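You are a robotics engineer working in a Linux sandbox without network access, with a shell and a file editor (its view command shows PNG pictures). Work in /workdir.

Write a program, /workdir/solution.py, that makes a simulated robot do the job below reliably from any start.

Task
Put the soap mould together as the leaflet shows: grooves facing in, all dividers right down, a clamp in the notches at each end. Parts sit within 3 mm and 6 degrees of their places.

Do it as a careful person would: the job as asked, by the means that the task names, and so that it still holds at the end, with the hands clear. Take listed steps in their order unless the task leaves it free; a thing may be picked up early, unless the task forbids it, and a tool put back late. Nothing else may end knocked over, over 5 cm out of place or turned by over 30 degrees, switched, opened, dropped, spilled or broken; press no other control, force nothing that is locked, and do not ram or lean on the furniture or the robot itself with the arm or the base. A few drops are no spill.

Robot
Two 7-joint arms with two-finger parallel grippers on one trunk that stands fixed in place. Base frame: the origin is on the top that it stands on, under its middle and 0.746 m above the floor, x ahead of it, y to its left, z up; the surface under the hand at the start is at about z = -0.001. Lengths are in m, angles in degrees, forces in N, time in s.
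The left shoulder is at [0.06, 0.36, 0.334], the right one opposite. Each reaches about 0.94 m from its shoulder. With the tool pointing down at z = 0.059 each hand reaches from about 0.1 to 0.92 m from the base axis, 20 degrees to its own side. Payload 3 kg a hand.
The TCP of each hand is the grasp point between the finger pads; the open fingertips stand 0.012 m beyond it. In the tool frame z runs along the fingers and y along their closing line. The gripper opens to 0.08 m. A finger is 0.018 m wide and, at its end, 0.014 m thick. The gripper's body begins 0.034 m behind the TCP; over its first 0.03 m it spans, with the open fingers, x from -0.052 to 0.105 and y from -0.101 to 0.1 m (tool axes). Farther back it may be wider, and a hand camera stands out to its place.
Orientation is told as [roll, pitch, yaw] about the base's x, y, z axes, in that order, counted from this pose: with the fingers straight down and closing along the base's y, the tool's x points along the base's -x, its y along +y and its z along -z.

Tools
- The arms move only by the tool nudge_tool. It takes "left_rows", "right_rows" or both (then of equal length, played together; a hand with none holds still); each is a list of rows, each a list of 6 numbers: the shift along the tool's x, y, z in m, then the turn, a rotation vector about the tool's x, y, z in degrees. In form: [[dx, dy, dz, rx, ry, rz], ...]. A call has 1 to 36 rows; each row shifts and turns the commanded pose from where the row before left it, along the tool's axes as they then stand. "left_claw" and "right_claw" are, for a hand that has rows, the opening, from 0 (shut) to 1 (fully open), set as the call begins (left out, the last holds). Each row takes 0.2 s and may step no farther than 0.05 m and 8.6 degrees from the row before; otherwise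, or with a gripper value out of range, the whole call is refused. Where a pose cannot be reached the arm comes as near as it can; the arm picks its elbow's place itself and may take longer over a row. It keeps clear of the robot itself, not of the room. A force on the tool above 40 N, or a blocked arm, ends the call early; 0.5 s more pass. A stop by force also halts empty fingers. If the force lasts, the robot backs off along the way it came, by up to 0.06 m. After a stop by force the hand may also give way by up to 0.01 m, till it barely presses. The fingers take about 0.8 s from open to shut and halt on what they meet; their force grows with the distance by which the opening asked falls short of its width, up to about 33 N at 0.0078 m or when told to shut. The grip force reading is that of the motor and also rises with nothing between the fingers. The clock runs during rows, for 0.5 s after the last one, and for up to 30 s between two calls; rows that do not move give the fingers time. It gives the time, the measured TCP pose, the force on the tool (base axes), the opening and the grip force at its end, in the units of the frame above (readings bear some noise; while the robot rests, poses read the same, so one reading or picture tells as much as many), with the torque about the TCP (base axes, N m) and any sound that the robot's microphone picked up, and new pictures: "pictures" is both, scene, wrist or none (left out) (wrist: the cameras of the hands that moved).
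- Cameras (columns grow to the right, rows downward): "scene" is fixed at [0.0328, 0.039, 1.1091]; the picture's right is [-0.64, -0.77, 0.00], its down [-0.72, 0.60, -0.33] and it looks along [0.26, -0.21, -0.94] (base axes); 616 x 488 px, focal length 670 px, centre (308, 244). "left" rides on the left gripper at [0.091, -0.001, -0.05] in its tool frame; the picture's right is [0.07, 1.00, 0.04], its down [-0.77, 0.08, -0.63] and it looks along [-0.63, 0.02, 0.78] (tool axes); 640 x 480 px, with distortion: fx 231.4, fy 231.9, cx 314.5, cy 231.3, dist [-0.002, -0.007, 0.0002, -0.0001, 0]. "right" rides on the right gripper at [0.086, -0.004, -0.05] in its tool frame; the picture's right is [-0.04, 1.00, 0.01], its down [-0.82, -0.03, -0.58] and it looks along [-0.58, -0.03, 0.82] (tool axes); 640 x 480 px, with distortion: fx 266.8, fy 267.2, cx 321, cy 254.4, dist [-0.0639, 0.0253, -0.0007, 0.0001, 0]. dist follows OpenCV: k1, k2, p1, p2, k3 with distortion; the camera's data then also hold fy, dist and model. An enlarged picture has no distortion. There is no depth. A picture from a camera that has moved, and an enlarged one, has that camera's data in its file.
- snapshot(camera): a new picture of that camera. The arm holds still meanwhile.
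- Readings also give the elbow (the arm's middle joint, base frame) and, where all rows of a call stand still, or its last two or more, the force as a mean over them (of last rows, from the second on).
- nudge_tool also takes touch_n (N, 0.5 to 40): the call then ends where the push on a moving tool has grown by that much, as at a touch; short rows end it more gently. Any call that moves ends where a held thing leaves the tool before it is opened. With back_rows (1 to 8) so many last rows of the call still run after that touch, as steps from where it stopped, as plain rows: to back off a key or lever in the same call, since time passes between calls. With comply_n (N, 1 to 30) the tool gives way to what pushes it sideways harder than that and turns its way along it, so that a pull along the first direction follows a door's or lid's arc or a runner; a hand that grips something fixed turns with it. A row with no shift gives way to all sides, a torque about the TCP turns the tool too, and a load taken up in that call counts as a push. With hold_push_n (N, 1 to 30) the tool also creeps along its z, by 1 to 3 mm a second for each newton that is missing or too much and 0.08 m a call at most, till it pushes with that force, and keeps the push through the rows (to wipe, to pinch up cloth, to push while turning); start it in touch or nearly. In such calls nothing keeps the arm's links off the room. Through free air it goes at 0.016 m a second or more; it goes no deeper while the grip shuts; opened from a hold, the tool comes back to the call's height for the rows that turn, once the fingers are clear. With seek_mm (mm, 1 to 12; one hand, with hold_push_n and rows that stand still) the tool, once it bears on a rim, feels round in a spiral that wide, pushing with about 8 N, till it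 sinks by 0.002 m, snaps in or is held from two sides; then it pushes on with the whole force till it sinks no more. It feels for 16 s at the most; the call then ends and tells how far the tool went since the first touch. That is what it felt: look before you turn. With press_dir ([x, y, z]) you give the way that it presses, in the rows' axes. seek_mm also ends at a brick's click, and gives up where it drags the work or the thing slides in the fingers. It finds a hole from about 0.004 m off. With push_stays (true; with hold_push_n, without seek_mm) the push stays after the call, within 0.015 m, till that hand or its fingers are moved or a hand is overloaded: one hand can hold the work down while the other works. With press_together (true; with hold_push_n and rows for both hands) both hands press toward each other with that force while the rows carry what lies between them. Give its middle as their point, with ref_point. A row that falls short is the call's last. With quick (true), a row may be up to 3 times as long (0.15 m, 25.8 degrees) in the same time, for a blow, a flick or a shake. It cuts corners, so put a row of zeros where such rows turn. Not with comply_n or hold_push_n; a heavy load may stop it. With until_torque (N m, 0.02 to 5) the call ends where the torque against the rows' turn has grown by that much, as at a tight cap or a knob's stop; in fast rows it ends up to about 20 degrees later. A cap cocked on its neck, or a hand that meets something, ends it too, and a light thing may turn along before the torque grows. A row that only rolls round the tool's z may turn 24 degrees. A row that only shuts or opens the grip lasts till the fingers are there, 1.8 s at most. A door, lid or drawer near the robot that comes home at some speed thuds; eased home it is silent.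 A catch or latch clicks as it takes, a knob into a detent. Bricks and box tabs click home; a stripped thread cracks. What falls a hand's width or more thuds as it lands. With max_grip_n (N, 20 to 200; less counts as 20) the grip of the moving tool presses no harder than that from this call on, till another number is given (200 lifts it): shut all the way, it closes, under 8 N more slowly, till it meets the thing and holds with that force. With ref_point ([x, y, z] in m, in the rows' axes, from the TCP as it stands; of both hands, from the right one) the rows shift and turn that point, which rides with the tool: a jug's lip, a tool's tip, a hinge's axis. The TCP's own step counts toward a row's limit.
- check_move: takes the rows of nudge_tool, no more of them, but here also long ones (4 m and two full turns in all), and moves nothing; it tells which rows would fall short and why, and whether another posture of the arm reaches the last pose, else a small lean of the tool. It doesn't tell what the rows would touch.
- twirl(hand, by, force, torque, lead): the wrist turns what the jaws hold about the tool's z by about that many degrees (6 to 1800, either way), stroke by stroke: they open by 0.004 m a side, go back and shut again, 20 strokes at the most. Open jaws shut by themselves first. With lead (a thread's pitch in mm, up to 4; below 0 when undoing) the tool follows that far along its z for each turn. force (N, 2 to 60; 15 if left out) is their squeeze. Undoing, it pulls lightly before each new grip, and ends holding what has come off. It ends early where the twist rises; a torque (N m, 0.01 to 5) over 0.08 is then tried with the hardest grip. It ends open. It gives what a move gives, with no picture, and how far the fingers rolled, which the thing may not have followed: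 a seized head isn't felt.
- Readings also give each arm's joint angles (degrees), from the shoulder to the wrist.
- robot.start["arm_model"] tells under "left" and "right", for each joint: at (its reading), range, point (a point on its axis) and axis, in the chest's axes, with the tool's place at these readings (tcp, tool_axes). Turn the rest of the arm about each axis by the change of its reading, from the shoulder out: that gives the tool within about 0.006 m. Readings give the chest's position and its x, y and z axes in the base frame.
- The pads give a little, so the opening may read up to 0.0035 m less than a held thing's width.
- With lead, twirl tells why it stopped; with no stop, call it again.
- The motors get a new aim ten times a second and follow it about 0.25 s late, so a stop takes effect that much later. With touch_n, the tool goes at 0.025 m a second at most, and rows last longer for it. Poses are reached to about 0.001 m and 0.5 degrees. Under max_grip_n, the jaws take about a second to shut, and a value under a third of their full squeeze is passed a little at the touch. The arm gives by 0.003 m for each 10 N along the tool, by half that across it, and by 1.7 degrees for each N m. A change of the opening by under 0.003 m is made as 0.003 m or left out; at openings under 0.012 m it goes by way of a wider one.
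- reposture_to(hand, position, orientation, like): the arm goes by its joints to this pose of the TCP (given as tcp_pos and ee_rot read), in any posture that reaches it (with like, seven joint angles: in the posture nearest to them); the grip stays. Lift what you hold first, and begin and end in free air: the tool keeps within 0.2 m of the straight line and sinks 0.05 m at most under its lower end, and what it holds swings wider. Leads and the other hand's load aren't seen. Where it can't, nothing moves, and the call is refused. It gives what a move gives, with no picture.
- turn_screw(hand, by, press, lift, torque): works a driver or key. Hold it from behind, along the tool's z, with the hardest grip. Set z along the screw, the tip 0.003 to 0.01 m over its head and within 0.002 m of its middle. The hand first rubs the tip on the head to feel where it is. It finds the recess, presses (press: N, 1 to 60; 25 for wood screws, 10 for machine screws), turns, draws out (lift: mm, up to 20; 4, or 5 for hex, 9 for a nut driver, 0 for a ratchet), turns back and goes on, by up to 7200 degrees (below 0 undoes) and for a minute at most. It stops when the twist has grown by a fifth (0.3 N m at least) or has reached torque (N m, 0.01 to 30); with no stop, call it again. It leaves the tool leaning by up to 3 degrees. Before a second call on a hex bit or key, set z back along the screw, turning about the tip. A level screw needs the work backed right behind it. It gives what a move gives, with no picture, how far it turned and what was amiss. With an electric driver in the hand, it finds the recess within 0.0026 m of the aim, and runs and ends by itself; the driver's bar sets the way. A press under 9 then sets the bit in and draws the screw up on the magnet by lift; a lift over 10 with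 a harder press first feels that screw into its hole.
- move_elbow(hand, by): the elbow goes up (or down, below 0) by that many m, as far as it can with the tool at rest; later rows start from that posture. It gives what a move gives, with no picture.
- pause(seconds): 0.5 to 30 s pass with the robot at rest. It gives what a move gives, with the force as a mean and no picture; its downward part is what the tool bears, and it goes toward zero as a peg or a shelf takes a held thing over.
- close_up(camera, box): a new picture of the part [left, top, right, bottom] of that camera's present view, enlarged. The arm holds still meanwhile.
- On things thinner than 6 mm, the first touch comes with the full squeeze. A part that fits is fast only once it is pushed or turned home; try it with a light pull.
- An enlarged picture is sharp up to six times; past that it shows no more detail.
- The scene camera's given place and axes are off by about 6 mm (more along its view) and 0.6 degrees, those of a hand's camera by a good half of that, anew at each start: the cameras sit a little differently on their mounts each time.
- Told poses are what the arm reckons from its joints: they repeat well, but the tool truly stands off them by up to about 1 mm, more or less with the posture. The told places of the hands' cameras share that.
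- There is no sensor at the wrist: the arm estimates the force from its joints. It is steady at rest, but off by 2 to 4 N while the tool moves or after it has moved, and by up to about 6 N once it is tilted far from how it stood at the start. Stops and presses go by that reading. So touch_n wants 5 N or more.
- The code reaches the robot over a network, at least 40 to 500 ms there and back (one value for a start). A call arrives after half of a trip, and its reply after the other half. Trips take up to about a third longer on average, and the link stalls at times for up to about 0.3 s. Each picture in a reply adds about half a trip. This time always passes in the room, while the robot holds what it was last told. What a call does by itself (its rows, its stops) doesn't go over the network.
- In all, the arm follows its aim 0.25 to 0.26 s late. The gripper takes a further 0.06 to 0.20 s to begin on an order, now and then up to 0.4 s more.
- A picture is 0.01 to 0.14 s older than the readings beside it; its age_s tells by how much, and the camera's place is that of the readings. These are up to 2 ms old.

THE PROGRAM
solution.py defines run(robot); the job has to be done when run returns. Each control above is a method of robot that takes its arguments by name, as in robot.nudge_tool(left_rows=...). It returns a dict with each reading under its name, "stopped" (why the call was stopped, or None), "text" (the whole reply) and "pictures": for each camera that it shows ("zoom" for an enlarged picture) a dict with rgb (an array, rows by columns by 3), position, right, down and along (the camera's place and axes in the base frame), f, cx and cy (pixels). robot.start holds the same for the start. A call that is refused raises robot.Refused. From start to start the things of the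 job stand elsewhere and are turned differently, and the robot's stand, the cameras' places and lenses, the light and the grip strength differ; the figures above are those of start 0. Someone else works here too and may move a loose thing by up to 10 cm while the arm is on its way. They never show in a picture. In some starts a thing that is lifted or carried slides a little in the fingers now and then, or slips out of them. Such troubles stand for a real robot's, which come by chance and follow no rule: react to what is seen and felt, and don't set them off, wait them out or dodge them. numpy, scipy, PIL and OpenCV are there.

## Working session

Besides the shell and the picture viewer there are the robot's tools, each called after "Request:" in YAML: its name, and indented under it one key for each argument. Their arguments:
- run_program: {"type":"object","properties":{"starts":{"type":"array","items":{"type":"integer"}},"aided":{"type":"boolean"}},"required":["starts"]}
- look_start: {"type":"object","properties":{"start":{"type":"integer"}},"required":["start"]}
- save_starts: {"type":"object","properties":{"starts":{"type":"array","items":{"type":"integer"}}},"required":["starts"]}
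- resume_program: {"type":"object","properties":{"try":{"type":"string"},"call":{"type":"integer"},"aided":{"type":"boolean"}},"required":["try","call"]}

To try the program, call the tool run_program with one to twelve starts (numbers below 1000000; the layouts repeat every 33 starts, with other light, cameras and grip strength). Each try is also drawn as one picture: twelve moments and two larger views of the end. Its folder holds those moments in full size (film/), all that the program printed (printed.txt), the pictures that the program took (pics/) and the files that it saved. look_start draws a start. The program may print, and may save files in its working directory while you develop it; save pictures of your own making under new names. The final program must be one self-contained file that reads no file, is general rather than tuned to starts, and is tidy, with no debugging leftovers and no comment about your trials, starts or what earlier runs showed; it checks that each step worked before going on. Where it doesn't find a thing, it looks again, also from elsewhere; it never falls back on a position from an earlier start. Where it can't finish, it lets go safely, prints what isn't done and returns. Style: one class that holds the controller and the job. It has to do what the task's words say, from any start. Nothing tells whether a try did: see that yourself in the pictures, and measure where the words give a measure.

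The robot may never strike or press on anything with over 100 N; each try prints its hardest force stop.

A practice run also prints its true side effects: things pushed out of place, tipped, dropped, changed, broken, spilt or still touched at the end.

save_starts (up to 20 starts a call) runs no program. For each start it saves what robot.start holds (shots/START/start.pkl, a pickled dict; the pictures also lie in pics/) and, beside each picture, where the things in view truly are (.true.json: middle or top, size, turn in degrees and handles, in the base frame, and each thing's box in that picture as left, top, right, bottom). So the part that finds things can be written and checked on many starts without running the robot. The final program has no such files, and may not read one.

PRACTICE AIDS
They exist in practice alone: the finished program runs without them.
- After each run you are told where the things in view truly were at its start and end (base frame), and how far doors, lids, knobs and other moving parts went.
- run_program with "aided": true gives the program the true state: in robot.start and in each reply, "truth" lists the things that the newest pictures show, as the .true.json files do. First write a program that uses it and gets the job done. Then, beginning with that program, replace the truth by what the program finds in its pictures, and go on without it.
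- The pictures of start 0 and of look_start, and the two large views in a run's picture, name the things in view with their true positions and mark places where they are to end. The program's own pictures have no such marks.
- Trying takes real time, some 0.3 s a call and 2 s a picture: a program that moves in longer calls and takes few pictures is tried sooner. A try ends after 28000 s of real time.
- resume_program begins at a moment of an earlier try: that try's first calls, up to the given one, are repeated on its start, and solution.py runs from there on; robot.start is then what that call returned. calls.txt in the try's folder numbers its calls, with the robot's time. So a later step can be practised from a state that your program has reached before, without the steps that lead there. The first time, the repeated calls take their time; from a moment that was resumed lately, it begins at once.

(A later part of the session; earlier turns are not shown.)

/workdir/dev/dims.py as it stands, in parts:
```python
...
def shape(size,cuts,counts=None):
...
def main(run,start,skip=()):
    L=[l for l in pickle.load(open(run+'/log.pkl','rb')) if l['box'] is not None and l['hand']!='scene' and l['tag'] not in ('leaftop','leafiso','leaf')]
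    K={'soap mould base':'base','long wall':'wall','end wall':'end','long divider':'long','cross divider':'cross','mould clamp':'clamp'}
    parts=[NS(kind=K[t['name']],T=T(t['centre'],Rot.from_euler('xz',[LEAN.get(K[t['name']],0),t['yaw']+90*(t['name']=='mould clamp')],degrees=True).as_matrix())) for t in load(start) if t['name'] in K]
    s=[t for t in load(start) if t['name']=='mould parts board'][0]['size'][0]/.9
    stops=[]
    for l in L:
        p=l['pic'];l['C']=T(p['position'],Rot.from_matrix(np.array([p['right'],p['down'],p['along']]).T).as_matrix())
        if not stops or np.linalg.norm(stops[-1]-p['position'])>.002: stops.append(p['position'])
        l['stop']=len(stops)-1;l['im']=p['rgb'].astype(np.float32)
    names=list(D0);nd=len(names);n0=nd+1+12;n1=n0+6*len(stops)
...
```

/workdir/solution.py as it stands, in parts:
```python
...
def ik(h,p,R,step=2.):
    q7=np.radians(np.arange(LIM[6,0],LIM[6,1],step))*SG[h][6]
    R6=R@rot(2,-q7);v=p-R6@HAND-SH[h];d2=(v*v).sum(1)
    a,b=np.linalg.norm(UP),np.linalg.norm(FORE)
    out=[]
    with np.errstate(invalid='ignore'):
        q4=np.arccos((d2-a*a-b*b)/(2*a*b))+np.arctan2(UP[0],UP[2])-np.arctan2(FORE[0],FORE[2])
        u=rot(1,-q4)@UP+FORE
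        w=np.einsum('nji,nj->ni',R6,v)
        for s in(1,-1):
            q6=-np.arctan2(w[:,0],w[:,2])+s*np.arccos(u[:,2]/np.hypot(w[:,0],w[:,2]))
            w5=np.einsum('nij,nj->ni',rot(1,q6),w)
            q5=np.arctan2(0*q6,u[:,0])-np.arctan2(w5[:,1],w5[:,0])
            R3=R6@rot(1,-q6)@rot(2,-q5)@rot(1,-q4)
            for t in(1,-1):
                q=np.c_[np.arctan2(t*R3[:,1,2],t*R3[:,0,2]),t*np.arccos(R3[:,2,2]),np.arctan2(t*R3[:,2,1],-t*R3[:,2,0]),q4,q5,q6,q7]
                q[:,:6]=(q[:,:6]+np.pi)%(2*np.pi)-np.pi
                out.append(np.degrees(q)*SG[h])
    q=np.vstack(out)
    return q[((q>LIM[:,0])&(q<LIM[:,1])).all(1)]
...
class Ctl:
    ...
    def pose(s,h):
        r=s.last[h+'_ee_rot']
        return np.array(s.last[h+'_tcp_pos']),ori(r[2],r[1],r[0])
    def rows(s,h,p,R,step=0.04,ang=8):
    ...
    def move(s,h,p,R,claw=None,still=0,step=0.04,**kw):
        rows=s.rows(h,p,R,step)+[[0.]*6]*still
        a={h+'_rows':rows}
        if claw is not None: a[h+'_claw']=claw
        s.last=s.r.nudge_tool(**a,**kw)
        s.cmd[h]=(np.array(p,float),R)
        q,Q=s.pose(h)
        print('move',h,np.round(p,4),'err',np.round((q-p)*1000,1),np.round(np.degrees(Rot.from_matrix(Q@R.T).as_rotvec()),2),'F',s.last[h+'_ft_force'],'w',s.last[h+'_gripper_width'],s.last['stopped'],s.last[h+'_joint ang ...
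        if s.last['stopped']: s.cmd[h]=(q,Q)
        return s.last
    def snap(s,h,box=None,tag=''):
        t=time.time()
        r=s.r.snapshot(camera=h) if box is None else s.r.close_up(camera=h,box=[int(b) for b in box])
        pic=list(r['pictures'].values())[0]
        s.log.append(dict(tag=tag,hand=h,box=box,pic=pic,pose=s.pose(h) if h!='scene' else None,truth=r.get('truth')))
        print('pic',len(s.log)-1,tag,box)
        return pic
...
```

```bash
cd /workdir; mkdir -p src; cat > src/a_head.py <<'EOF'
"""Assembles the soap mould with two arms.

Every thing is a box with box-shaped cuts.  The hand cameras find the things from 3-D line
segments and track them by fitting their edges.  One hand carries a part while the other
watches from the side, so that the part is lined up with its grooves before it goes down.

A part's x runs along its length, y through its thickness (grooves on +y) and z up.
"""
import itertools
from types import SimpleNamespace as Record

import cv2
import numpy as np
from numpy.linalg import inv, norm
from scipy.ndimage import gaussian_filter1d
from scipy.spatial import cKDTree
from scipy.spatial.transform import Rotation

MM = 0.001
HANDS = ("left", "right")
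OTHER = {"left": "right", "right": "left"}
SIDE = {"left": 1, "right": -1}

# The arms.
JOINT_RANGE = np.array([[-164, 164], [-99, 99], [-164, 164], [6, 174], [-164, 164], [-33, 179], [-209, 119]], float)
JOINT_SIGN = {"left": np.array([-1, 1, -1, 1, -1, 1, -1.0]), "right": np.ones(7)}
SHOULDER = {hand: np.array([0.06, 0.36 * SIDE[hand], 0.334]) for hand in HANDS}
UPPER_ARM = np.array([0.0825, 0, 0.316])
FOREARM = np.array([-0.0825, 0, 0.384])
WRIST = np.array([-0.088, 0, 0.207])
TOOL_DOWN = np.diag([-1.0, 1, -1, 1])
FULL_OPENING = 0.08
FINGERTIP = 0.012

# The things, in mm before their common scale is measured: size, then (middle, size) of each cut.
THROUGH = 999
BEVEL = 0.5
SLOT_Y, SLOT_DEPTH = 67.5, 8
CROSS_X, END_X, CLAMP_X = 47.5, 97.5, 118
GROOVE_DEPTH, NOTCH_DEPTH, CLAMP_LEG = 4, 6, 16
DESIGN = {
    "base": ((290, 176, 20), [((0, y, 10), (272, 13, 2 * SLOT_DEPTH)) for y in (-SLOT_Y, SLOT_Y)]),
    "long wall": ((270, 12, 50),
                  [((x, 6, 0), (4.2, 2 * GROOVE_DEPTH, THROUGH)) for x in (-CROSS_X, 0, CROSS_X)]
                  + [((x, 6, 0), (11.4, 2 * GROOVE_DEPTH, THROUGH)) for x in (-END_X, END_X)]
                  + [((x, 0, 25), (17.2, THROUGH, 2 * NOTCH_DEPTH)) for x in (-CLAMP_X, CLAMP_X)]),
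    "end wall": ((130, 10, 42), [((0, 5, 0), (4.2, 2 * GROOVE_DEPTH, THROUGH))]),
    "long divider": ((192, 3, 52), [((x, 0, 26), (4.2, THROUGH, 53)) for x in (-CROSS_X, 0, CROSS_X)]),
    "cross divider": ((130, 3, 52), [((0, 0, -26), (4.2, THROUGH, 53))]),
    "clamp": ((158, 16, 28), [((0, 0, -14), (148, THROUGH, 2 * CLAMP_LEG))]),
    "leaflet": ((420, 4, 297), []),
}
COUNT = {"long wall": 2, "end wall": 2, "long divider": 1, "cross divider": 3, "clamp": 2}
BOARD_THICKNESS = 0.011


def turn(axis, angle):
    """Rotation matrices about a coordinate axis, by angles in radians."""
    angle = np.asarray(angle, float)
    matrix = np.zeros(angle.shape + (3, 3))
    i, j = (axis + 1) % 3, (axis + 2) % 3
    matrix[..., axis, axis] = 1
    matrix[..., i, i] = matrix[..., j, j] = np.cos(angle)
    matrix[..., j, i] = np.sin(angle)
    matrix[..., i, j] = -np.sin(angle)
    return matrix


def frame(position, axes=np.eye(3)):
    position = np.asarray(position, float)
    matrix = np.zeros(position.shape[:-1] + (4, 4))
    matrix[..., :3, :3], matrix[..., :3, 3], matrix[..., 3, 3] = axes, position, 1
    return matrix


def pose(x=0.0, y=0.0, z=0.0, roll=0.0, pitch=0.0, yaw=0.0):
    return frame((x, y, z), Rotation.from_euler("xyz", (roll, pitch, yaw), degrees=True).as_matrix())


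def twist(vector):
    return frame(vector[:3], Rotation.from_rotvec(vector[3:]).as_matrix())


def untwist(matrix):
    return np.r_[matrix[:3, 3], Rotation.from_matrix(matrix[:3, :3]).as_rotvec()]


def gap(a, b):
    """Distance and angle (degrees) between two poses."""
    step = untwist(inv(a) @ b)
    return norm(step[:3]), np.degrees(norm(step[3:]))


def carry(matrix, points):
    """Points moved by one pose, or by each of several."""
    shift = matrix[:3, 3] if matrix.ndim == 2 else matrix[..., None, :3, 3]
    return np.asarray(points, float) @ np.swapaxes(matrix[..., :3, :3], -1, -2) + shift


def unit(vectors):
    return vectors / (norm(vectors, axis=-1, keepdims=True) + 1e-12)


def grid(*values):
    return np.array(list(itertools.product(*values)), float)


def slack(shift, angle):
    """Standard deviations of a pose, from mm and degrees."""
    return np.r_[np.broadcast_to(shift, 3) * MM, np.radians(np.broadcast_to(angle, 3))]


def box_distance(points, place, half):
    over = abs(carry(inv(place), points)) - half
    return norm(np.maximum(over, 0), axis=-1) + np.minimum(over.max(-1), 0)


def arm_shape(hand, joints):
    """Tool poses, and centres and radii of balls that cover the arm from its foot to its wrist."""
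    angles = np.radians(np.atleast_2d(joints)) * JOINT_SIGN[hand]
    axes = [turn(2, 0 * angles[:, 0])]
    for i in range(7):
        axes.append(axes[-1] @ turn(2 - i % 2, angles[:, i]))
    shoulder = SHOULDER[hand]
    elbow = shoulder + axes[3] @ UPPER_ARM
    wrist = elbow + axes[4] @ FOREARM
    balls = [(shoulder, 0, -30, 0, -290, 110), (shoulder, 0, 0, 0, -190, 70), (shoulder, 1, 0, -20, -100, 75),
             (shoulder, 1, 0, -65, 0, 68), (shoulder, 1, 0, 65, 0, 68), (shoulder, 2, 0, 20, 100, 72),
             (shoulder, 3, 0, 0, 200, 65), (elbow, 3, 0, 50, 0, 68), (elbow, 3, 0, -50, 0, 68),
             (elbow, 4, -75, 0, 85, 65), (wrist, 5, 0, 0, -210, 62), (wrist, 5, 0, -55, -120, 50),
             (wrist, 5, 0, -75, 0, 62), (wrist, 5, 0, 0, 0, 58), (wrist, 6, -88, 0, -35, 55),
             (wrist, 6, -88, 0, 25, 52)]
    centres = np.stack([origin + axes[i] @ np.array(place) * MM for origin, i, *place, _ in balls], 1)
    return frame(wrist + axes[6] @ WRIST, axes[7]), centres, np.array([ball[-1] for ball in balls]) * MM


def hand_shape(opening, fine=False):
    """Balls (x, y, z, radius) that cover the gripper and its camera, in the tool frame."""
    inner = opening / MM / 2
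    balls = [grid([0], np.linspace(-78, 78, 7), [-61, -85], [29]), grid([0], [-94, 94], [-46], [12]),
             [(0, 0, -130, 48), (-42, -42, -128, 32), (-42, 42, -128, 32), (96, 0, -58, 24), (55, 0, -80, 14)]]
    if fine:
        for z in np.arange(11, -36, -4.0):
            outer = inner + 13 + min(12, 0.3 * (11 - z))
            across = np.linspace(inner + 1, outer, 4)
            balls.append(grid([-8, -4, 0, 4, 8], np.r_[across, -across], [z], [1]))
    else:
        balls += [grid([0], [-inner - 8, inner + 8], [1], [14]), grid([0], [-inner - 13, inner + 13], [-20], [16])]
    return np.vstack(balls) * MM


def solve_arm(hand, tool):
    """All joint angles, with the wrist not flipped, that put the tool at a pose."""
    q7 = np.radians(np.arange(*JOINT_RANGE[6], 2.0)) * JOINT_SIGN[hand][6]
    axes6 = tool[:3, :3] @ turn(2, -q7)
    reach = tool[:3, 3] - axes6 @ WRIST - SHOULDER[hand]
    a, b = norm(UPPER_ARM), norm(FOREARM)
    found = []
    with np.errstate(invalid="ignore"):
        q4 = (np.arccos(((reach ** 2).sum(1) - a * a - b * b) / (2 * a * b))
              + np.arctan2(UPPER_ARM[0], UPPER_ARM[2]) - np.arctan2(FOREARM[0], FOREARM[2]))
        reach4 = turn(1, -q4) @ UPPER_ARM + FOREARM
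        reach6 = np.einsum("nji,nj->ni", axes6, reach)
        bend = np.arccos(reach4[:, 2] / np.hypot(reach6[:, 0], reach6[:, 2]))
        for branch in (1, -1):
            q6 = branch * bend - np.arctan2(reach6[:, 0], reach6[:, 2])
            reach5 = np.einsum("nij,nj->ni", turn(1, q6), reach6)
            q5 = np.pi * (reach4[:, 0] < 0) - np.arctan2(reach5[:, 1], reach5[:, 0])
            axes3 = axes6 @ turn(1, -q6) @ turn(2, -q5) @ turn(1, -q4)
            for way in (1, -1):
                q = np.c_[np.arctan2(way * axes3[:, 1, 2], way * axes3[:, 0, 2]), way * np.arccos(axes3[:, 2, 2]),
                          np.arctan2(way * axes3[:, 2, 1], -way * axes3[:, 2, 0]), q4, q5, q6]
                found.append(np.degrees(np.c_[(q + np.pi) % (2 * np.pi) - np.pi, q7]) * JOINT_SIGN[hand])
        joints = np.vstack(found)
        return joints[(joint_room(joints) > 3) & (abs(joints[:, 4]) < 125) & (abs(joints[:, 2]) < 120)]


def joint_room(joints):
    return np.minimum(joints - JOINT_RANGE[:, 0], JOINT_RANGE[:, 1] - joints).min(-1)


def solid(size, cuts, piece=10):
    """A box less its cuts: the boxes, and its edges in short pieces with the normals of their two faces."""
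    half = np.array(size) / 2
    cuts = np.array(cuts, float).reshape(-1, 2, 3)
    low, high = cuts[:, 0] - cuts[:, 1] / 2, cuts[:, 0] + cuts[:, 1] / 2
    planes = [np.unique(np.clip(np.r_[low[:, a], high[:, a], -half[a], half[a]], -half[a], half[a])) for a in range(3)]
    cells = np.stack(np.meshgrid(*[(p[1:] + p[:-1]) / 2 for p in planes], indexing="ij"), -1)[..., None, :]
    filled = np.pad(~((cells > low) & (cells < high)).all(-1).any(-1), 1)
    pieces, eye = [], np.eye(3)
    for a, b, c in ((0, 1, 2), (1, 2, 0), (2, 0, 1)):
        along = filled.transpose(a, b, c)[1:-1]
        for j, k in itertools.product(range(len(planes[b])), range(len(planes[c]))):
            last = 0
            for around, stretch in itertools.groupby(tuple(x.ravel()) for x in along[:, j:j + 2, k:k + 2]):
                first, last = last, last + len(list(stretch))
                around = np.reshape(around, (2, 2)).astype(int)
                if around.sum() % 2:
                    start, end = planes[a][first] + 0.7, planes[a][last] - 0.7
                    marks = np.linspace(start, end, int(np.ceil((end - start) / piece)) + 1)
                    pieces += [np.r_[eye[a] * (u + v) / 2 + eye[b] * planes[b][j] + eye[c] * planes[c][k],
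                                     eye[a] * (v - u) / 2, eye[b] * (around[0].sum() - around[1].sum()),
                                     eye[c] * (around[:, 0].sum() - around[:, 1].sum()), around.sum() == 1]
                               for u, v in zip(marks, marks[1:])]
    pieces = np.array(pieces)
    return Record(half=half * MM, low=np.r_[[-half], low] * MM, high=np.r_[[half], high] * MM,
                  middle=pieces[:, :3] * MM, arm=pieces[:, 3:6] * MM, face1=pieces[:, 6:9], face2=pieces[:, 9:12],
                  convex=pieces[:, 12] > 0)


def crosses(points, eye, place, low, high):
    """Whether the lines from points to an eye pass through the first box, other than within a later one."""
    back = inv(place)
    start = carry(back, points)
    way = carry(back, eye) - start + 1e-12
    a, b = (low[:, None] - start) / way, (high[:, None] - start) / way
    enter, leave = np.minimum(a, b).max(-1).clip(0), np.maximum(a, b).min(-1).clip(None, 1)
    return (enter[0] < leave[0]) & ~((enter[1:] <= enter[0] + 1e-9) & (leave[1:] >= leave[0] - 1e-9)).any(0)


def link(local, parent=None, **more):
    """A pose to be estimated, which may ride on another."""
    return Record(local=local, parent=parent, key=object(), **more)


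def where(node):
    return node.local if node.parent is None else where(node.parent) @ node.local


def lineage(node):
    return [] if node is None else [node] + lineage(node.parent)


def hang(node, parent, place=None):
    """Lets a node ride on another parent, at its present or a given place."""
    place = where(node) if place is None else place
    node.local, node.parent = place if parent is None else inv(where(parent)) @ place, parent


class MouldAssembler:
    """The controller of both arms and the job.  A step that fails raises RuntimeError."""

    def __init__(self, robot):
        self.robot = robot
        self.reading = robot.start
        self.random = np.random.default_rng(0)
        self.lens = {hand: robot.start["pictures"][hand] for hand in HANDS}
        self.told_mount = {hand: inv(self.told(hand)) @ self.camera_of(self.lens[hand]) for hand in HANDS}
        self.mount = {hand: link(self.told_mount[hand], slack=slack(3.5, 0.5)) for hand in HANDS}
        self.tool = {hand: link(self.told(hand), told=self.told(hand), slack=slack(0.5, 0.12)) for hand in HANDS}
        self.held = dict.fromkeys(HANDS)
        self.things = []
        self.base = None
        self.table = 0.005
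        self.set_scale(0.97)

    def set_scale(self, scale):
        self.scale = scale
        self.shapes = {kind: solid(size, cuts, 25) if kind == "leaflet"
                       else solid(np.array(size) * scale, np.array(cuts) * scale, 10 * scale)
                       for kind, (size, cuts) in DESIGN.items()}

EOF
cat > src/b_motion.py <<'EOF'
    # ---------------------------------------------------------------- moving

    def told(self, hand):
        return pose(*self.reading[hand + "_tcp_pos"], *self.reading[hand + "_ee_rot"]) @ TOOL_DOWN

    def joints(self, hand):
        return np.array(self.reading[hand + "_joint angles"], float)

    def opening(self, hand):
        return self.reading[hand + "_gripper_width"]

    def note_tool(self, hand, told):
        """Starts a new estimate of the tool's pose; over a short way the arm's error stays what it was."""
        last = self.tool[hand]
        distance, angle = gap(last.told, told)
        error = inv(last.told) @ last.local if distance < 0.04 and angle < 8 else np.eye(4)
        self.tool[hand] = link(told @ error, told=told, slack=last.slack)
        if self.held[hand]:
            self.held[hand].parent = self.tool[hand]

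    def glide(self, hand, *targets, step=0.025, rest=0, opening=None, **options):
        """Moves the tool along straight lines through poses; tells whether it got there unstopped."""
        rows, here = [], self.told(hand)
        for target in targets:
            distance, angle = gap(here, target)
            count = int(max(1, np.ceil(distance / step), np.ceil(angle / min(7, 500 * step))))
            whole = untwist(inv(here) @ target)
            for i in range(count):
                row = untwist(inv(twist(whole * i / count)) @ twist(whole * (i + 1) / count))
                rows.append(np.r_[row[:3], np.degrees(row[3:])].tolist())
            here = target
        rows += [[0.0] * 6] * rest
        if opening is not None:
            options[hand + "_claw"] = float(np.clip(opening / FULL_OPENING, 0, 1))
        for first in range(0, len(rows), 36):
            self.reading = self.robot.nudge_tool(**{hand + "_rows": rows[first:first + 36]}, **options)
            if self.reading["stopped"]:
                break
        self.note_tool(hand, self.told(hand))
        distance, angle = gap(self.told(hand), here)
        return not self.reading["stopped"] and distance < 0.005 and angle < 3

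    def balls(self, hand, joints, load=None, opening=None):
        """Centres and radii of the balls of an arm, its hand and its load (kind, pose in the tool)."""
        tools, centres, radii = arm_shape(hand, joints)
        extra = hand_shape(self.opening(hand) if opening is None else opening)
        if load is None and self.held[hand]:
            load = self.held[hand].kind, self.held[hand].local
        if load:
            half = self.shapes[load[0]].half - 0.006
            points = grid(np.linspace(-half[0], half[0], int(half[0] / 0.01) + 2), [0], [-half[2], 0, half[2]])
            extra = np.r_[extra, np.c_[carry(load[1], points), np.full(len(points), 0.012)]]
        return np.concatenate([centres, carry(tools, extra[:, :3])], 1), np.r_[radii, extra[:, 3]]

    def room_around(self, points, without=()):
        """Distance of points from the table, the camera pole and all known things."""
        room = np.minimum(box_distance(points, pose(-0.03, 0, 0.06), np.array([0.125, 0.08, 0.06])),
                          box_distance(points, pose(-0.08, 0, 0.6), np.array([0.1, 0.035, 0.6]))) - 0.01
        room = np.minimum(room, points[..., 2] - self.table)
        for thing in self.things:
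            if thing not in without and thing not in self.held.values():
                half, place = self.shapes[thing.kind].half, where(thing)
                room = np.minimum(room, box_distance(points, place, half))
        return room

    def clearance(self, hand, joints, other=True, load=None, opening=None):
        """For each posture, how far the arm stays from the room, itself and (if asked) the other arm."""
        centres, radii = self.balls(hand, joints, load, opening)
        room = (self.room_around(centres[:, 5:]) - radii[5:]).min(1)
        own = norm(centres[:, 16:, None] - centres[:, None, :7], axis=-1) - radii[16:, None] - radii[:7]
        room = np.minimum(room, own.min((1, 2)))
        if other is not False:
            theirs, sizes = self.balls(OTHER[hand], self.joints(OTHER[hand]) if other is True else other)
            for each in theirs:
                apart = norm(centres[:, 5:, None] - each, axis=-1) - radii[5:, None] - sizes
                room = np.minimum(room, apart.min((1, 2)) - 0.01)
        return room

    def posture(self, hand, tool, near=None, other=False, room=0.01):
        """The easiest free posture for a tool pose, or the one nearest to given joint angles."""
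        joints = solve_arm(hand, tool)
        if near is None:
            cost = (abs(joints[:, 2]) + 0.3 * abs(joints[:, 4]) + 0.1 * abs(joints[:, 0])
                    - 6 * np.minimum(joint_room(joints), 14))
            joints = joints[np.argsort(cost)[:24:3]]
        else:
            joints = joints[np.argsort(norm(joints - near, axis=1))[:1]]
        if not len(joints):
            return None
        free = np.flatnonzero(self.clearance(hand, joints, other) >= room)
        return joints[free[0]] if len(free) else None

    def legs(self, hand, start, goal, other, room):
        """The straight way between two postures in legs that the arm accepts, or None if it isn't free."""
        way = np.linspace(start, goal, int(abs(goal - start)[:4].sum() / 3 + abs(goal - start)[4:].sum() / 8) + 3)
        if self.clearance(hand, way, other).min() < room:
            return None
        track = arm_shape(hand, way)[0][:, :3, 3]
        stray = norm(track - np.linspace(track[0], track[-1], len(track)), axis=1).max()
        sink = min(track[0, 2], track[-1, 2]) - track[:, 2].min()
        count = int(np.ceil(np.sqrt(max(stray / 0.12, sink / 0.025, 0.5))))
        return list(np.linspace(start, goal, count + 1)[1:])

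    def route(self, hand, goal, other=True, tries=60):
        """Postures that lead to a goal clear of everything, by way of raised ones where needed."""
        start = self.joints(hand)
        room = min(0.025, self.clearance(hand, [start, goal], other).min() - 0.003)
        for attempt in range(tries):
            stops = [start]
            for share in ([], [0.5], [0], [1], [0, 1], [0, 0.5, 1])[attempt if attempt < 6 else 1 + attempt % 5]:
                between = start + share * (goal - start)
                shift = [0, 0, 0.08] + self.random.normal(size=3) * min(0.1, 0.003 * attempt)
                shift[2] = abs(shift[2])
                stops.append(self.posture(hand, frame(shift) @ arm_shape(hand, between)[0][0], between, other, room))
            stops = [stop for stop in stops if stop is not None] + [goal]
            way = []
            for a, b in zip(stops, stops[1:]):
                legs = self.legs(hand, a, b, other, room)
                if legs is None:
                    break
                way += legs
            else:
                return way
        return None

    def travel(self, hand, goal, may_shoo=True):
        """Takes the arm to a posture through free air; the other arm gives way if it must and may."""
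        for _ in range(4):
            if abs(self.joints(hand) - goal).max() < 1:
                return
            way = self.route(hand, goal) if self.clearance(hand, goal)[0] > min(
                0.005, self.clearance(hand, goal, False)[0] - 1e-6) else None
            if way is None:
                if not may_shoo:
                    break
                self.park(OTHER[hand], False)
                may_shoo = False
                continue
            try:
                for joints in way:
                    tool = arm_shape(hand, joints)[0][0]
                    angles = Rotation.from_matrix((tool @ TOOL_DOWN)[:3, :3]).as_euler("xyz", degrees=True)
                    self.reading = self.robot.reposture_to(hand=hand, position=tool[:3, 3].tolist(),
                                                           orientation=angles.tolist(), like=joints.tolist())
                    self.note_tool(hand, self.told(hand))
                    self.check_load(hand)
                    if self.reading["stopped"] or gap(self.told(hand), tool)[0] > 0.01:
                        break
                else:
                    return
            except self.robot.Refused:
                self.glide(hand, pose(z=0.04) @ self.told(hand))
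        raise RuntimeError(f"the {hand} arm finds no way")

    def park(self, hand, may_shoo=True):
        self.travel(hand, self.posture(hand, pose(0.36, 0.6 * SIDE[hand], 0.34) @ TOOL_DOWN, room=-1), may_shoo)

    def check_load(self, hand):
        part = self.held[hand]
        if part and self.opening(hand) < part.width - 0.0015:
            raise RuntimeError(f"the {part.kind} has slipped out of the fingers")

EOF
cat > src/c_see.py <<'EOF'
    # ---------------------------------------------------------------- looking

    @staticmethod
    def camera_of(picture):
        axes = np.array([picture["right"], picture["down"], picture["along"]]).T
        return frame(picture["position"], Rotation.from_matrix(axes).as_matrix())

    def shoot(self, hand, boxes):
        """Enlarged pictures of parts of a hand camera's view."""
        shots = [self.robot.close_up(camera=hand, box=[int(x) for x in box])["pictures"]["zoom"] for box in boxes]
        self.note_tool(hand, self.camera_of(shots[-1]) @ inv(self.told_mount[hand]))
        hands = [(where(self.tool[each]), self.opening(each)) for each in HANDS]
        return [Record(rgb=np.ascontiguousarray(shot["rgb"]), focal=shot["f"], hand=hand, tool=self.tool[hand],
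                       centre=np.array([shot["cx"], shot["cy"]]) - 0.5, hands=hands) for shot in shots]

    def sweep(self, hand, shift=0.0):
        """Pictures of the hand's half of the table, from above everything that stands on it."""
        pictures = []
        for x, y in zip((0.3, 0.47, 0.36, 0.52, 0.28, 0.43, 0.25, 0.49), np.linspace(0.56, -0.07, 8) + shift):
            joints = self.posture(hand, pose(x, y * SIDE[hand], 0.33, pitch=150 * (x - 0.27)) @ TOOL_DOWN)
            if joints is not None:
                self.travel(hand, joints)
                pictures += self.shoot(hand, [(0, 0, 380, 285), (260, 0, 640, 285)])
        return pictures

EOF
cat > src/z_exp.py <<'EOF'
def run(robot):
    import pickle,time
    t=time.time()
    m=MouldAssembler(robot)
    for h in HANDS:
        m.glide(h,pose(z=0.38-m.told(h)[2,3])@m.told(h))
    m.table=0.26
    m.park('right',False)
    P=m.sweep('left'); m.park('left'); P+=m.sweep('right')
    print(time.time()-t,m.reading['clock'],len(P))
    pickle.dump(dict(P=[dict(rgb=p.rgb,focal=p.focal,hand=p.hand,centre=p.centre,hands=p.hands,told=p.tool.told) for p in P],start={k:v for k,v in robot.start.items()}),open('survey.pkl','wb'))
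EOF
cat src/a_head.py src/b_motion.py src/c_see.py src/z_exp.py > solution.py
```

```text
(no output)
```

Request:
run_program:
  starts: [0,1,5,6]
  aided: true

```text
start 0: the program ran to its end; ended at 60 s after 54 calls; force stops 0; side effects: none; picture: runs/012_start0/film.png
truly, at the start (base frame, m): soap mould base middle [0.3, -0.083, 0.019], turned 0.0 degrees; long wall middle [0.347, 0.216, 0.035], turned 87.0 degrees; end wall middle [0.29, -0.265, 0.031], turned -3.0 degrees; mould clamp middle [0.264, -0.463, 0.024], turned 103.0 degrees; long wall middle [0.299, 0.219, 0.035], turned -93.0 degrees; end wall middle [0.287, -0.304, 0.031], turned 177.0 degrees; mould clamp middle [0.232, -0.551, 0.018], turned -64.0 degrees; long divider middle [0.402, 0.203, 0.036], turned -93.0 degrees; cross divider middle [0.285, -0.34, 0.036], turned -3.0 degrees; cross divider middle [0.283, -0.375, 0.036], turned -3.0 degrees; cross divider middle [0.281, -0.41, 0.036], turned -3.0 degrees; mould leaflet middle [0.561, -0.1, 0.132], turned -93.0 degrees; carboy pump middle [0.936, -0.172, 0.261], slid to -0.0 (shut 0.0, open 0.03); mould parts board middle [0.33, -0.086, 0.011], turned -93.0 degrees
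truly, at the end (base frame, m): soap mould base middle [0.3, -0.083, 0.019], turned 0.0 degrees; long wall middle [0.347, 0.216, 0.035], turned 87.0 degrees; end wall middle [0.29, -0.265, 0.031], turned -3.0 degrees; mould clamp middle [0.264, -0.463, 0.024], turned 103.0 degrees; long wall middle [0.299, 0.219, 0.035], turned -93.0 degrees; end wall middle [0.287, -0.304, 0.031], turned 177.0 degrees; long divider middle [0.402, 0.203, 0.036], turned -93.0 degrees; cross divider middle [0.285, -0.34, 0.036], turned -3.0 degrees; cross divider middle [0.283, -0.375, 0.036], turned -3.0 degrees; cross divider middle [0.281, -0.41, 0.036], turned -3.0 degrees; mould leaflet middle [0.561, -0.1, 0.132], turned -93.0 degrees; mould parts board middle [0.33, -0.086, 0.011], turned -93.0 degrees
truly, parts that move: carboy pump slides from 0 (shut) to 30 (open) mm: -0 at the start, -0 to -0 on the way, -0 at the end
55.08417773246765 59.2 32

start 1: the program ran to its end; ended at 54 s after 53 calls; force stops 0; side effects: none; picture: runs/012_start1/film.png
truly, at the start (base frame, m): soap mould base middle [0.315, 0.138, 0.019], turned -98.0 degrees; long wall middle [0.369, 0.411, 0.033], turned -99.0 degrees; end wall middle [0.274, -0.04, 0.029], turned -8.0 degrees; mould clamp middle [0.251, -0.234, 0.022], turned -106.0 degrees; long wall middle [0.323, 0.417, 0.033], turned -98.0 degrees; end wall middle [0.268, -0.077, 0.029], turned 172.0 degrees; mould clamp middle [0.25, -0.343, 0.017], turned 160.0 degrees; long divider middle [0.416, 0.394, 0.033], turned -98.0 degrees; cross divider middle [0.263, -0.114, 0.033], turned -8.0 degrees; cross divider middle [0.258, -0.147, 0.033], turned -8.0 degrees; cross divider middle [0.253,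 -0.18, 0.033], turned -8.0 degrees; mould leaflet middle [0.556, 0.092, 0.132], turned -98.0 degrees; mould parts board middle [0.327, 0.126, 0.01], turned -98.0 degrees; lantern button middle [0.819, -0.482, 0.164], slid to -0.0 (shut 0.0, open 0.005); carboy pump middle [0.927, -0.018, 0.261], slid to -0.0 (shut 0.0, open 0.03); rechargeable lantern middle [0.868, -0.503, 0.23], turned -113.0 degrees
truly, at the end (base frame, m): soap mould base middle [0.315, 0.138, 0.019], turned -98.0 degrees; long wall middle [0.369, 0.411, 0.033], turned -99.0 degrees; end wall middle [0.274, -0.04, 0.029], turned -8.0 degrees; mould clamp middle [0.251, -0.234, 0.022], turned -106.0 degrees; long wall middle [0.323, 0.417, 0.033], turned -98.0 degrees; end wall middle [0.268, -0.077, 0.029], turned 172.0 degrees; mould clamp middle [0.25, -0.343, 0.017], turned 160.0 degrees; long divider middle [0.416, 0.394, 0.033], turned -98.0 degrees; cross divider middle [0.263, -0.114, 0.033], turned -8.0 degrees; cross divider middle [0.258, -0.147, 0.033], turned -8.0 degrees; cross divider middle [0.253, -0.18, 0.033], turned -8.0 degrees; mould leaflet middle [0.556, 0.092, 0.132], turned -98.0 degrees; mould parts board middle [0.327, 0.126, 0.01], turned -98.0 degrees
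truly, parts that move: lantern button slides from 0 (shut) to 5 (open) mm: -0 at the start, -0 to -0 on the way, -0 at the end; carboy pump slides from 0 (shut) to 30 (open) mm: -0 at the start, -0 to -0 on the way, -0 at the end
51.92686939239502 53.4 32

start 5: the program ran to its end; ended at 51 s after 54 calls; force stops 0; side effects: none; picture: runs/012_start5/film.png
truly, at the start (base frame, m): soap mould base middle [0.305, -0.091, 0.013], turned -6.0 degrees; long wall middle [0.284, 0.179, 0.029], turned 103.0 degrees; end wall middle [0.36, -0.292, 0.025], turned 13.0 degrees; mould clamp middle [0.346, -0.505, 0.013], turned 97.0 degrees; long wall middle [0.237, 0.168, 0.029], turned -77.0 degrees; end wall middle [0.368, -0.33, 0.025], turned -167.0 degrees; mould clamp middle [0.406, -0.609, 0.007], turned -102.0 degrees; long divider middle [0.339, 0.182, 0.03], turned -77.0 degrees; cross divider middle [0.376, -0.365, 0.03], turned 13.0 degrees; cross divider middle [0.384, -0.399, 0.03], turned 13.0 degrees; cross divider middle [0.391, -0.432, 0.03], turned 13.0 degrees; mould leaflet middle [0.575, -0.061, 0.127], turned -77.0 degrees; mould parts board middle [0.349, -0.112, 0.005], turned -77.0 degrees
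truly, at the end (base frame, m): soap mould base middle [0.305, -0.091, 0.013], turned -6.0 degrees; long wall middle [0.284, 0.179, 0.029], turned 103.0 degrees; end wall middle [0.36, -0.292, 0.025], turned 13.0 degrees; mould clamp middle [0.346, -0.505, 0.013], turned 97.0 degrees; long wall middle [0.237, 0.168, 0.029], turned -77.0 degrees; end wall middle [0.368, -0.33, 0.025], turned -167.0 degrees; mould clamp middle [0.406, -0.609, 0.007], turned -102.0 degrees; long divider middle [0.339, 0.182, 0.03], turned -77.0 degrees; cross divider middle [0.376, -0.365, 0.03], turned 13.0 degrees; cross divider middle [0.384, -0.399, 0.03], turned 13.0 degrees; cross divider middle [0.391, -0.432, 0.03], turned 13.0 degrees; mould leaflet middle [0.575, -0.061, 0.127], turned -77.0 degrees; mould parts board middle [0.349, -0.112, 0.005], turned -77.0 degrees
50.303051233291626 50.4 32

start 6: the program ran to its end; ended at 59 s after 53 calls; force stops 0; side effects: none; picture: runs/012_start6/film.png
truly, at the start (base frame, m): soap mould base middle [0.263, 0.112, 0.017], turned 171.0 degrees; long wall middle [0.279, 0.385, 0.033], turned 93.0 degrees; end wall middle [0.273, -0.106, 0.029], turned 3.0 degrees; mould clamp middle [0.273, -0.294, 0.022], turned -76.0 degrees; long wall middle [0.23, 0.382, 0.033], turned -87.0 degrees; end wall middle [0.275, -0.146, 0.029], turned -177.0 degrees; mould clamp middle [0.246, -0.367, 0.016], turned 138.0 degrees; long divider middle [0.336, 0.377, 0.034], turned -87.0 degrees; cross divider middle [0.277, -0.183, 0.034], turned 3.0 degrees; cross divider middle [0.279, -0.218, 0.034], turned 3.0 degrees; cross divider middle [0.301, -0.247, 0.033], turned 1.0 degrees; mould leaflet middle [0.526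, 0.089, 0.13], turned -87.0 degrees; lantern button middle [0.842, -0.47, 0.161], slid to -0.0 (shut 0.0, open 0.005); rechargeable lantern middle [0.887, -0.498, 0.225], turned -122.0 degrees; carboy pump middle [0.921, 0.074, 0.259], slid to -0.0 (shut 0.0, open 0.03); mould parts board middle [0.294, 0.078, 0.008], turned -87.0 degrees
truly, at the end (base frame, m): soap mould base middle [0.263, 0.112, 0.017], turned 171.0 degrees; long wall middle [0.279, 0.385, 0.033], turned 93.0 degrees; end wall middle [0.273, -0.106, 0.029], turned 3.0 degrees; mould clamp middle [0.273, -0.294, 0.022], turned -76.0 degrees; long wall middle [0.23, 0.382, 0.033], turned -87.0 degrees; end wall middle [0.275, -0.146, 0.029], turned -177.0 degrees; mould clamp middle [0.246, -0.367, 0.016], turned 138.0 degrees; long divider middle [0.336, 0.377, 0.034], turned -87.0 degrees; cross divider middle [0.277, -0.183, 0.034], turned 3.0 degrees; cross divider middle [0.279, -0.218, 0.034], turned 3.0 degrees; cross divider middle [0.301, -0.247, 0.033], turned 1.0 degrees; mould leaflet middle [0.526, 0.089, 0.13], turned -87.0 degrees; mould parts board middle [0.294, 0.078, 0.008], turned -87.0 degrees; carboy pump middle [0.921, 0.074, 0.259], slid to -0.0 (shut 0.0, open 0.03)
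truly, parts that move: lantern button slides from 0 (shut) to 5 (open) mm: -0 at the start, -0 to -0 on the way, -0 at the end; carboy pump slides from 0 (shut) to 30 (open) mm: -0 at the start, -0 to -0 on the way, -0 at the end
55.712749004364014 58.4 32
```

```bash
cd /workdir; python - <<'EOF'
import pickle,numpy as np,cv2
d=pickle.load(open('runs/012_start5/survey.pkl','rb'))
ims=[cv2.resize(d['P'][i]['rgb'][::-1,::-1],(480,360),interpolation=cv2.INTER_AREA) for i in (9,8,11,17,16,19,21,28,31)]
cv2.imwrite('dev/a.png',np.vstack([np.hstack(ims[i:i+3]) for i in (0,3,6)])[...,::-1])
EOF
```

```text
(no output)
```

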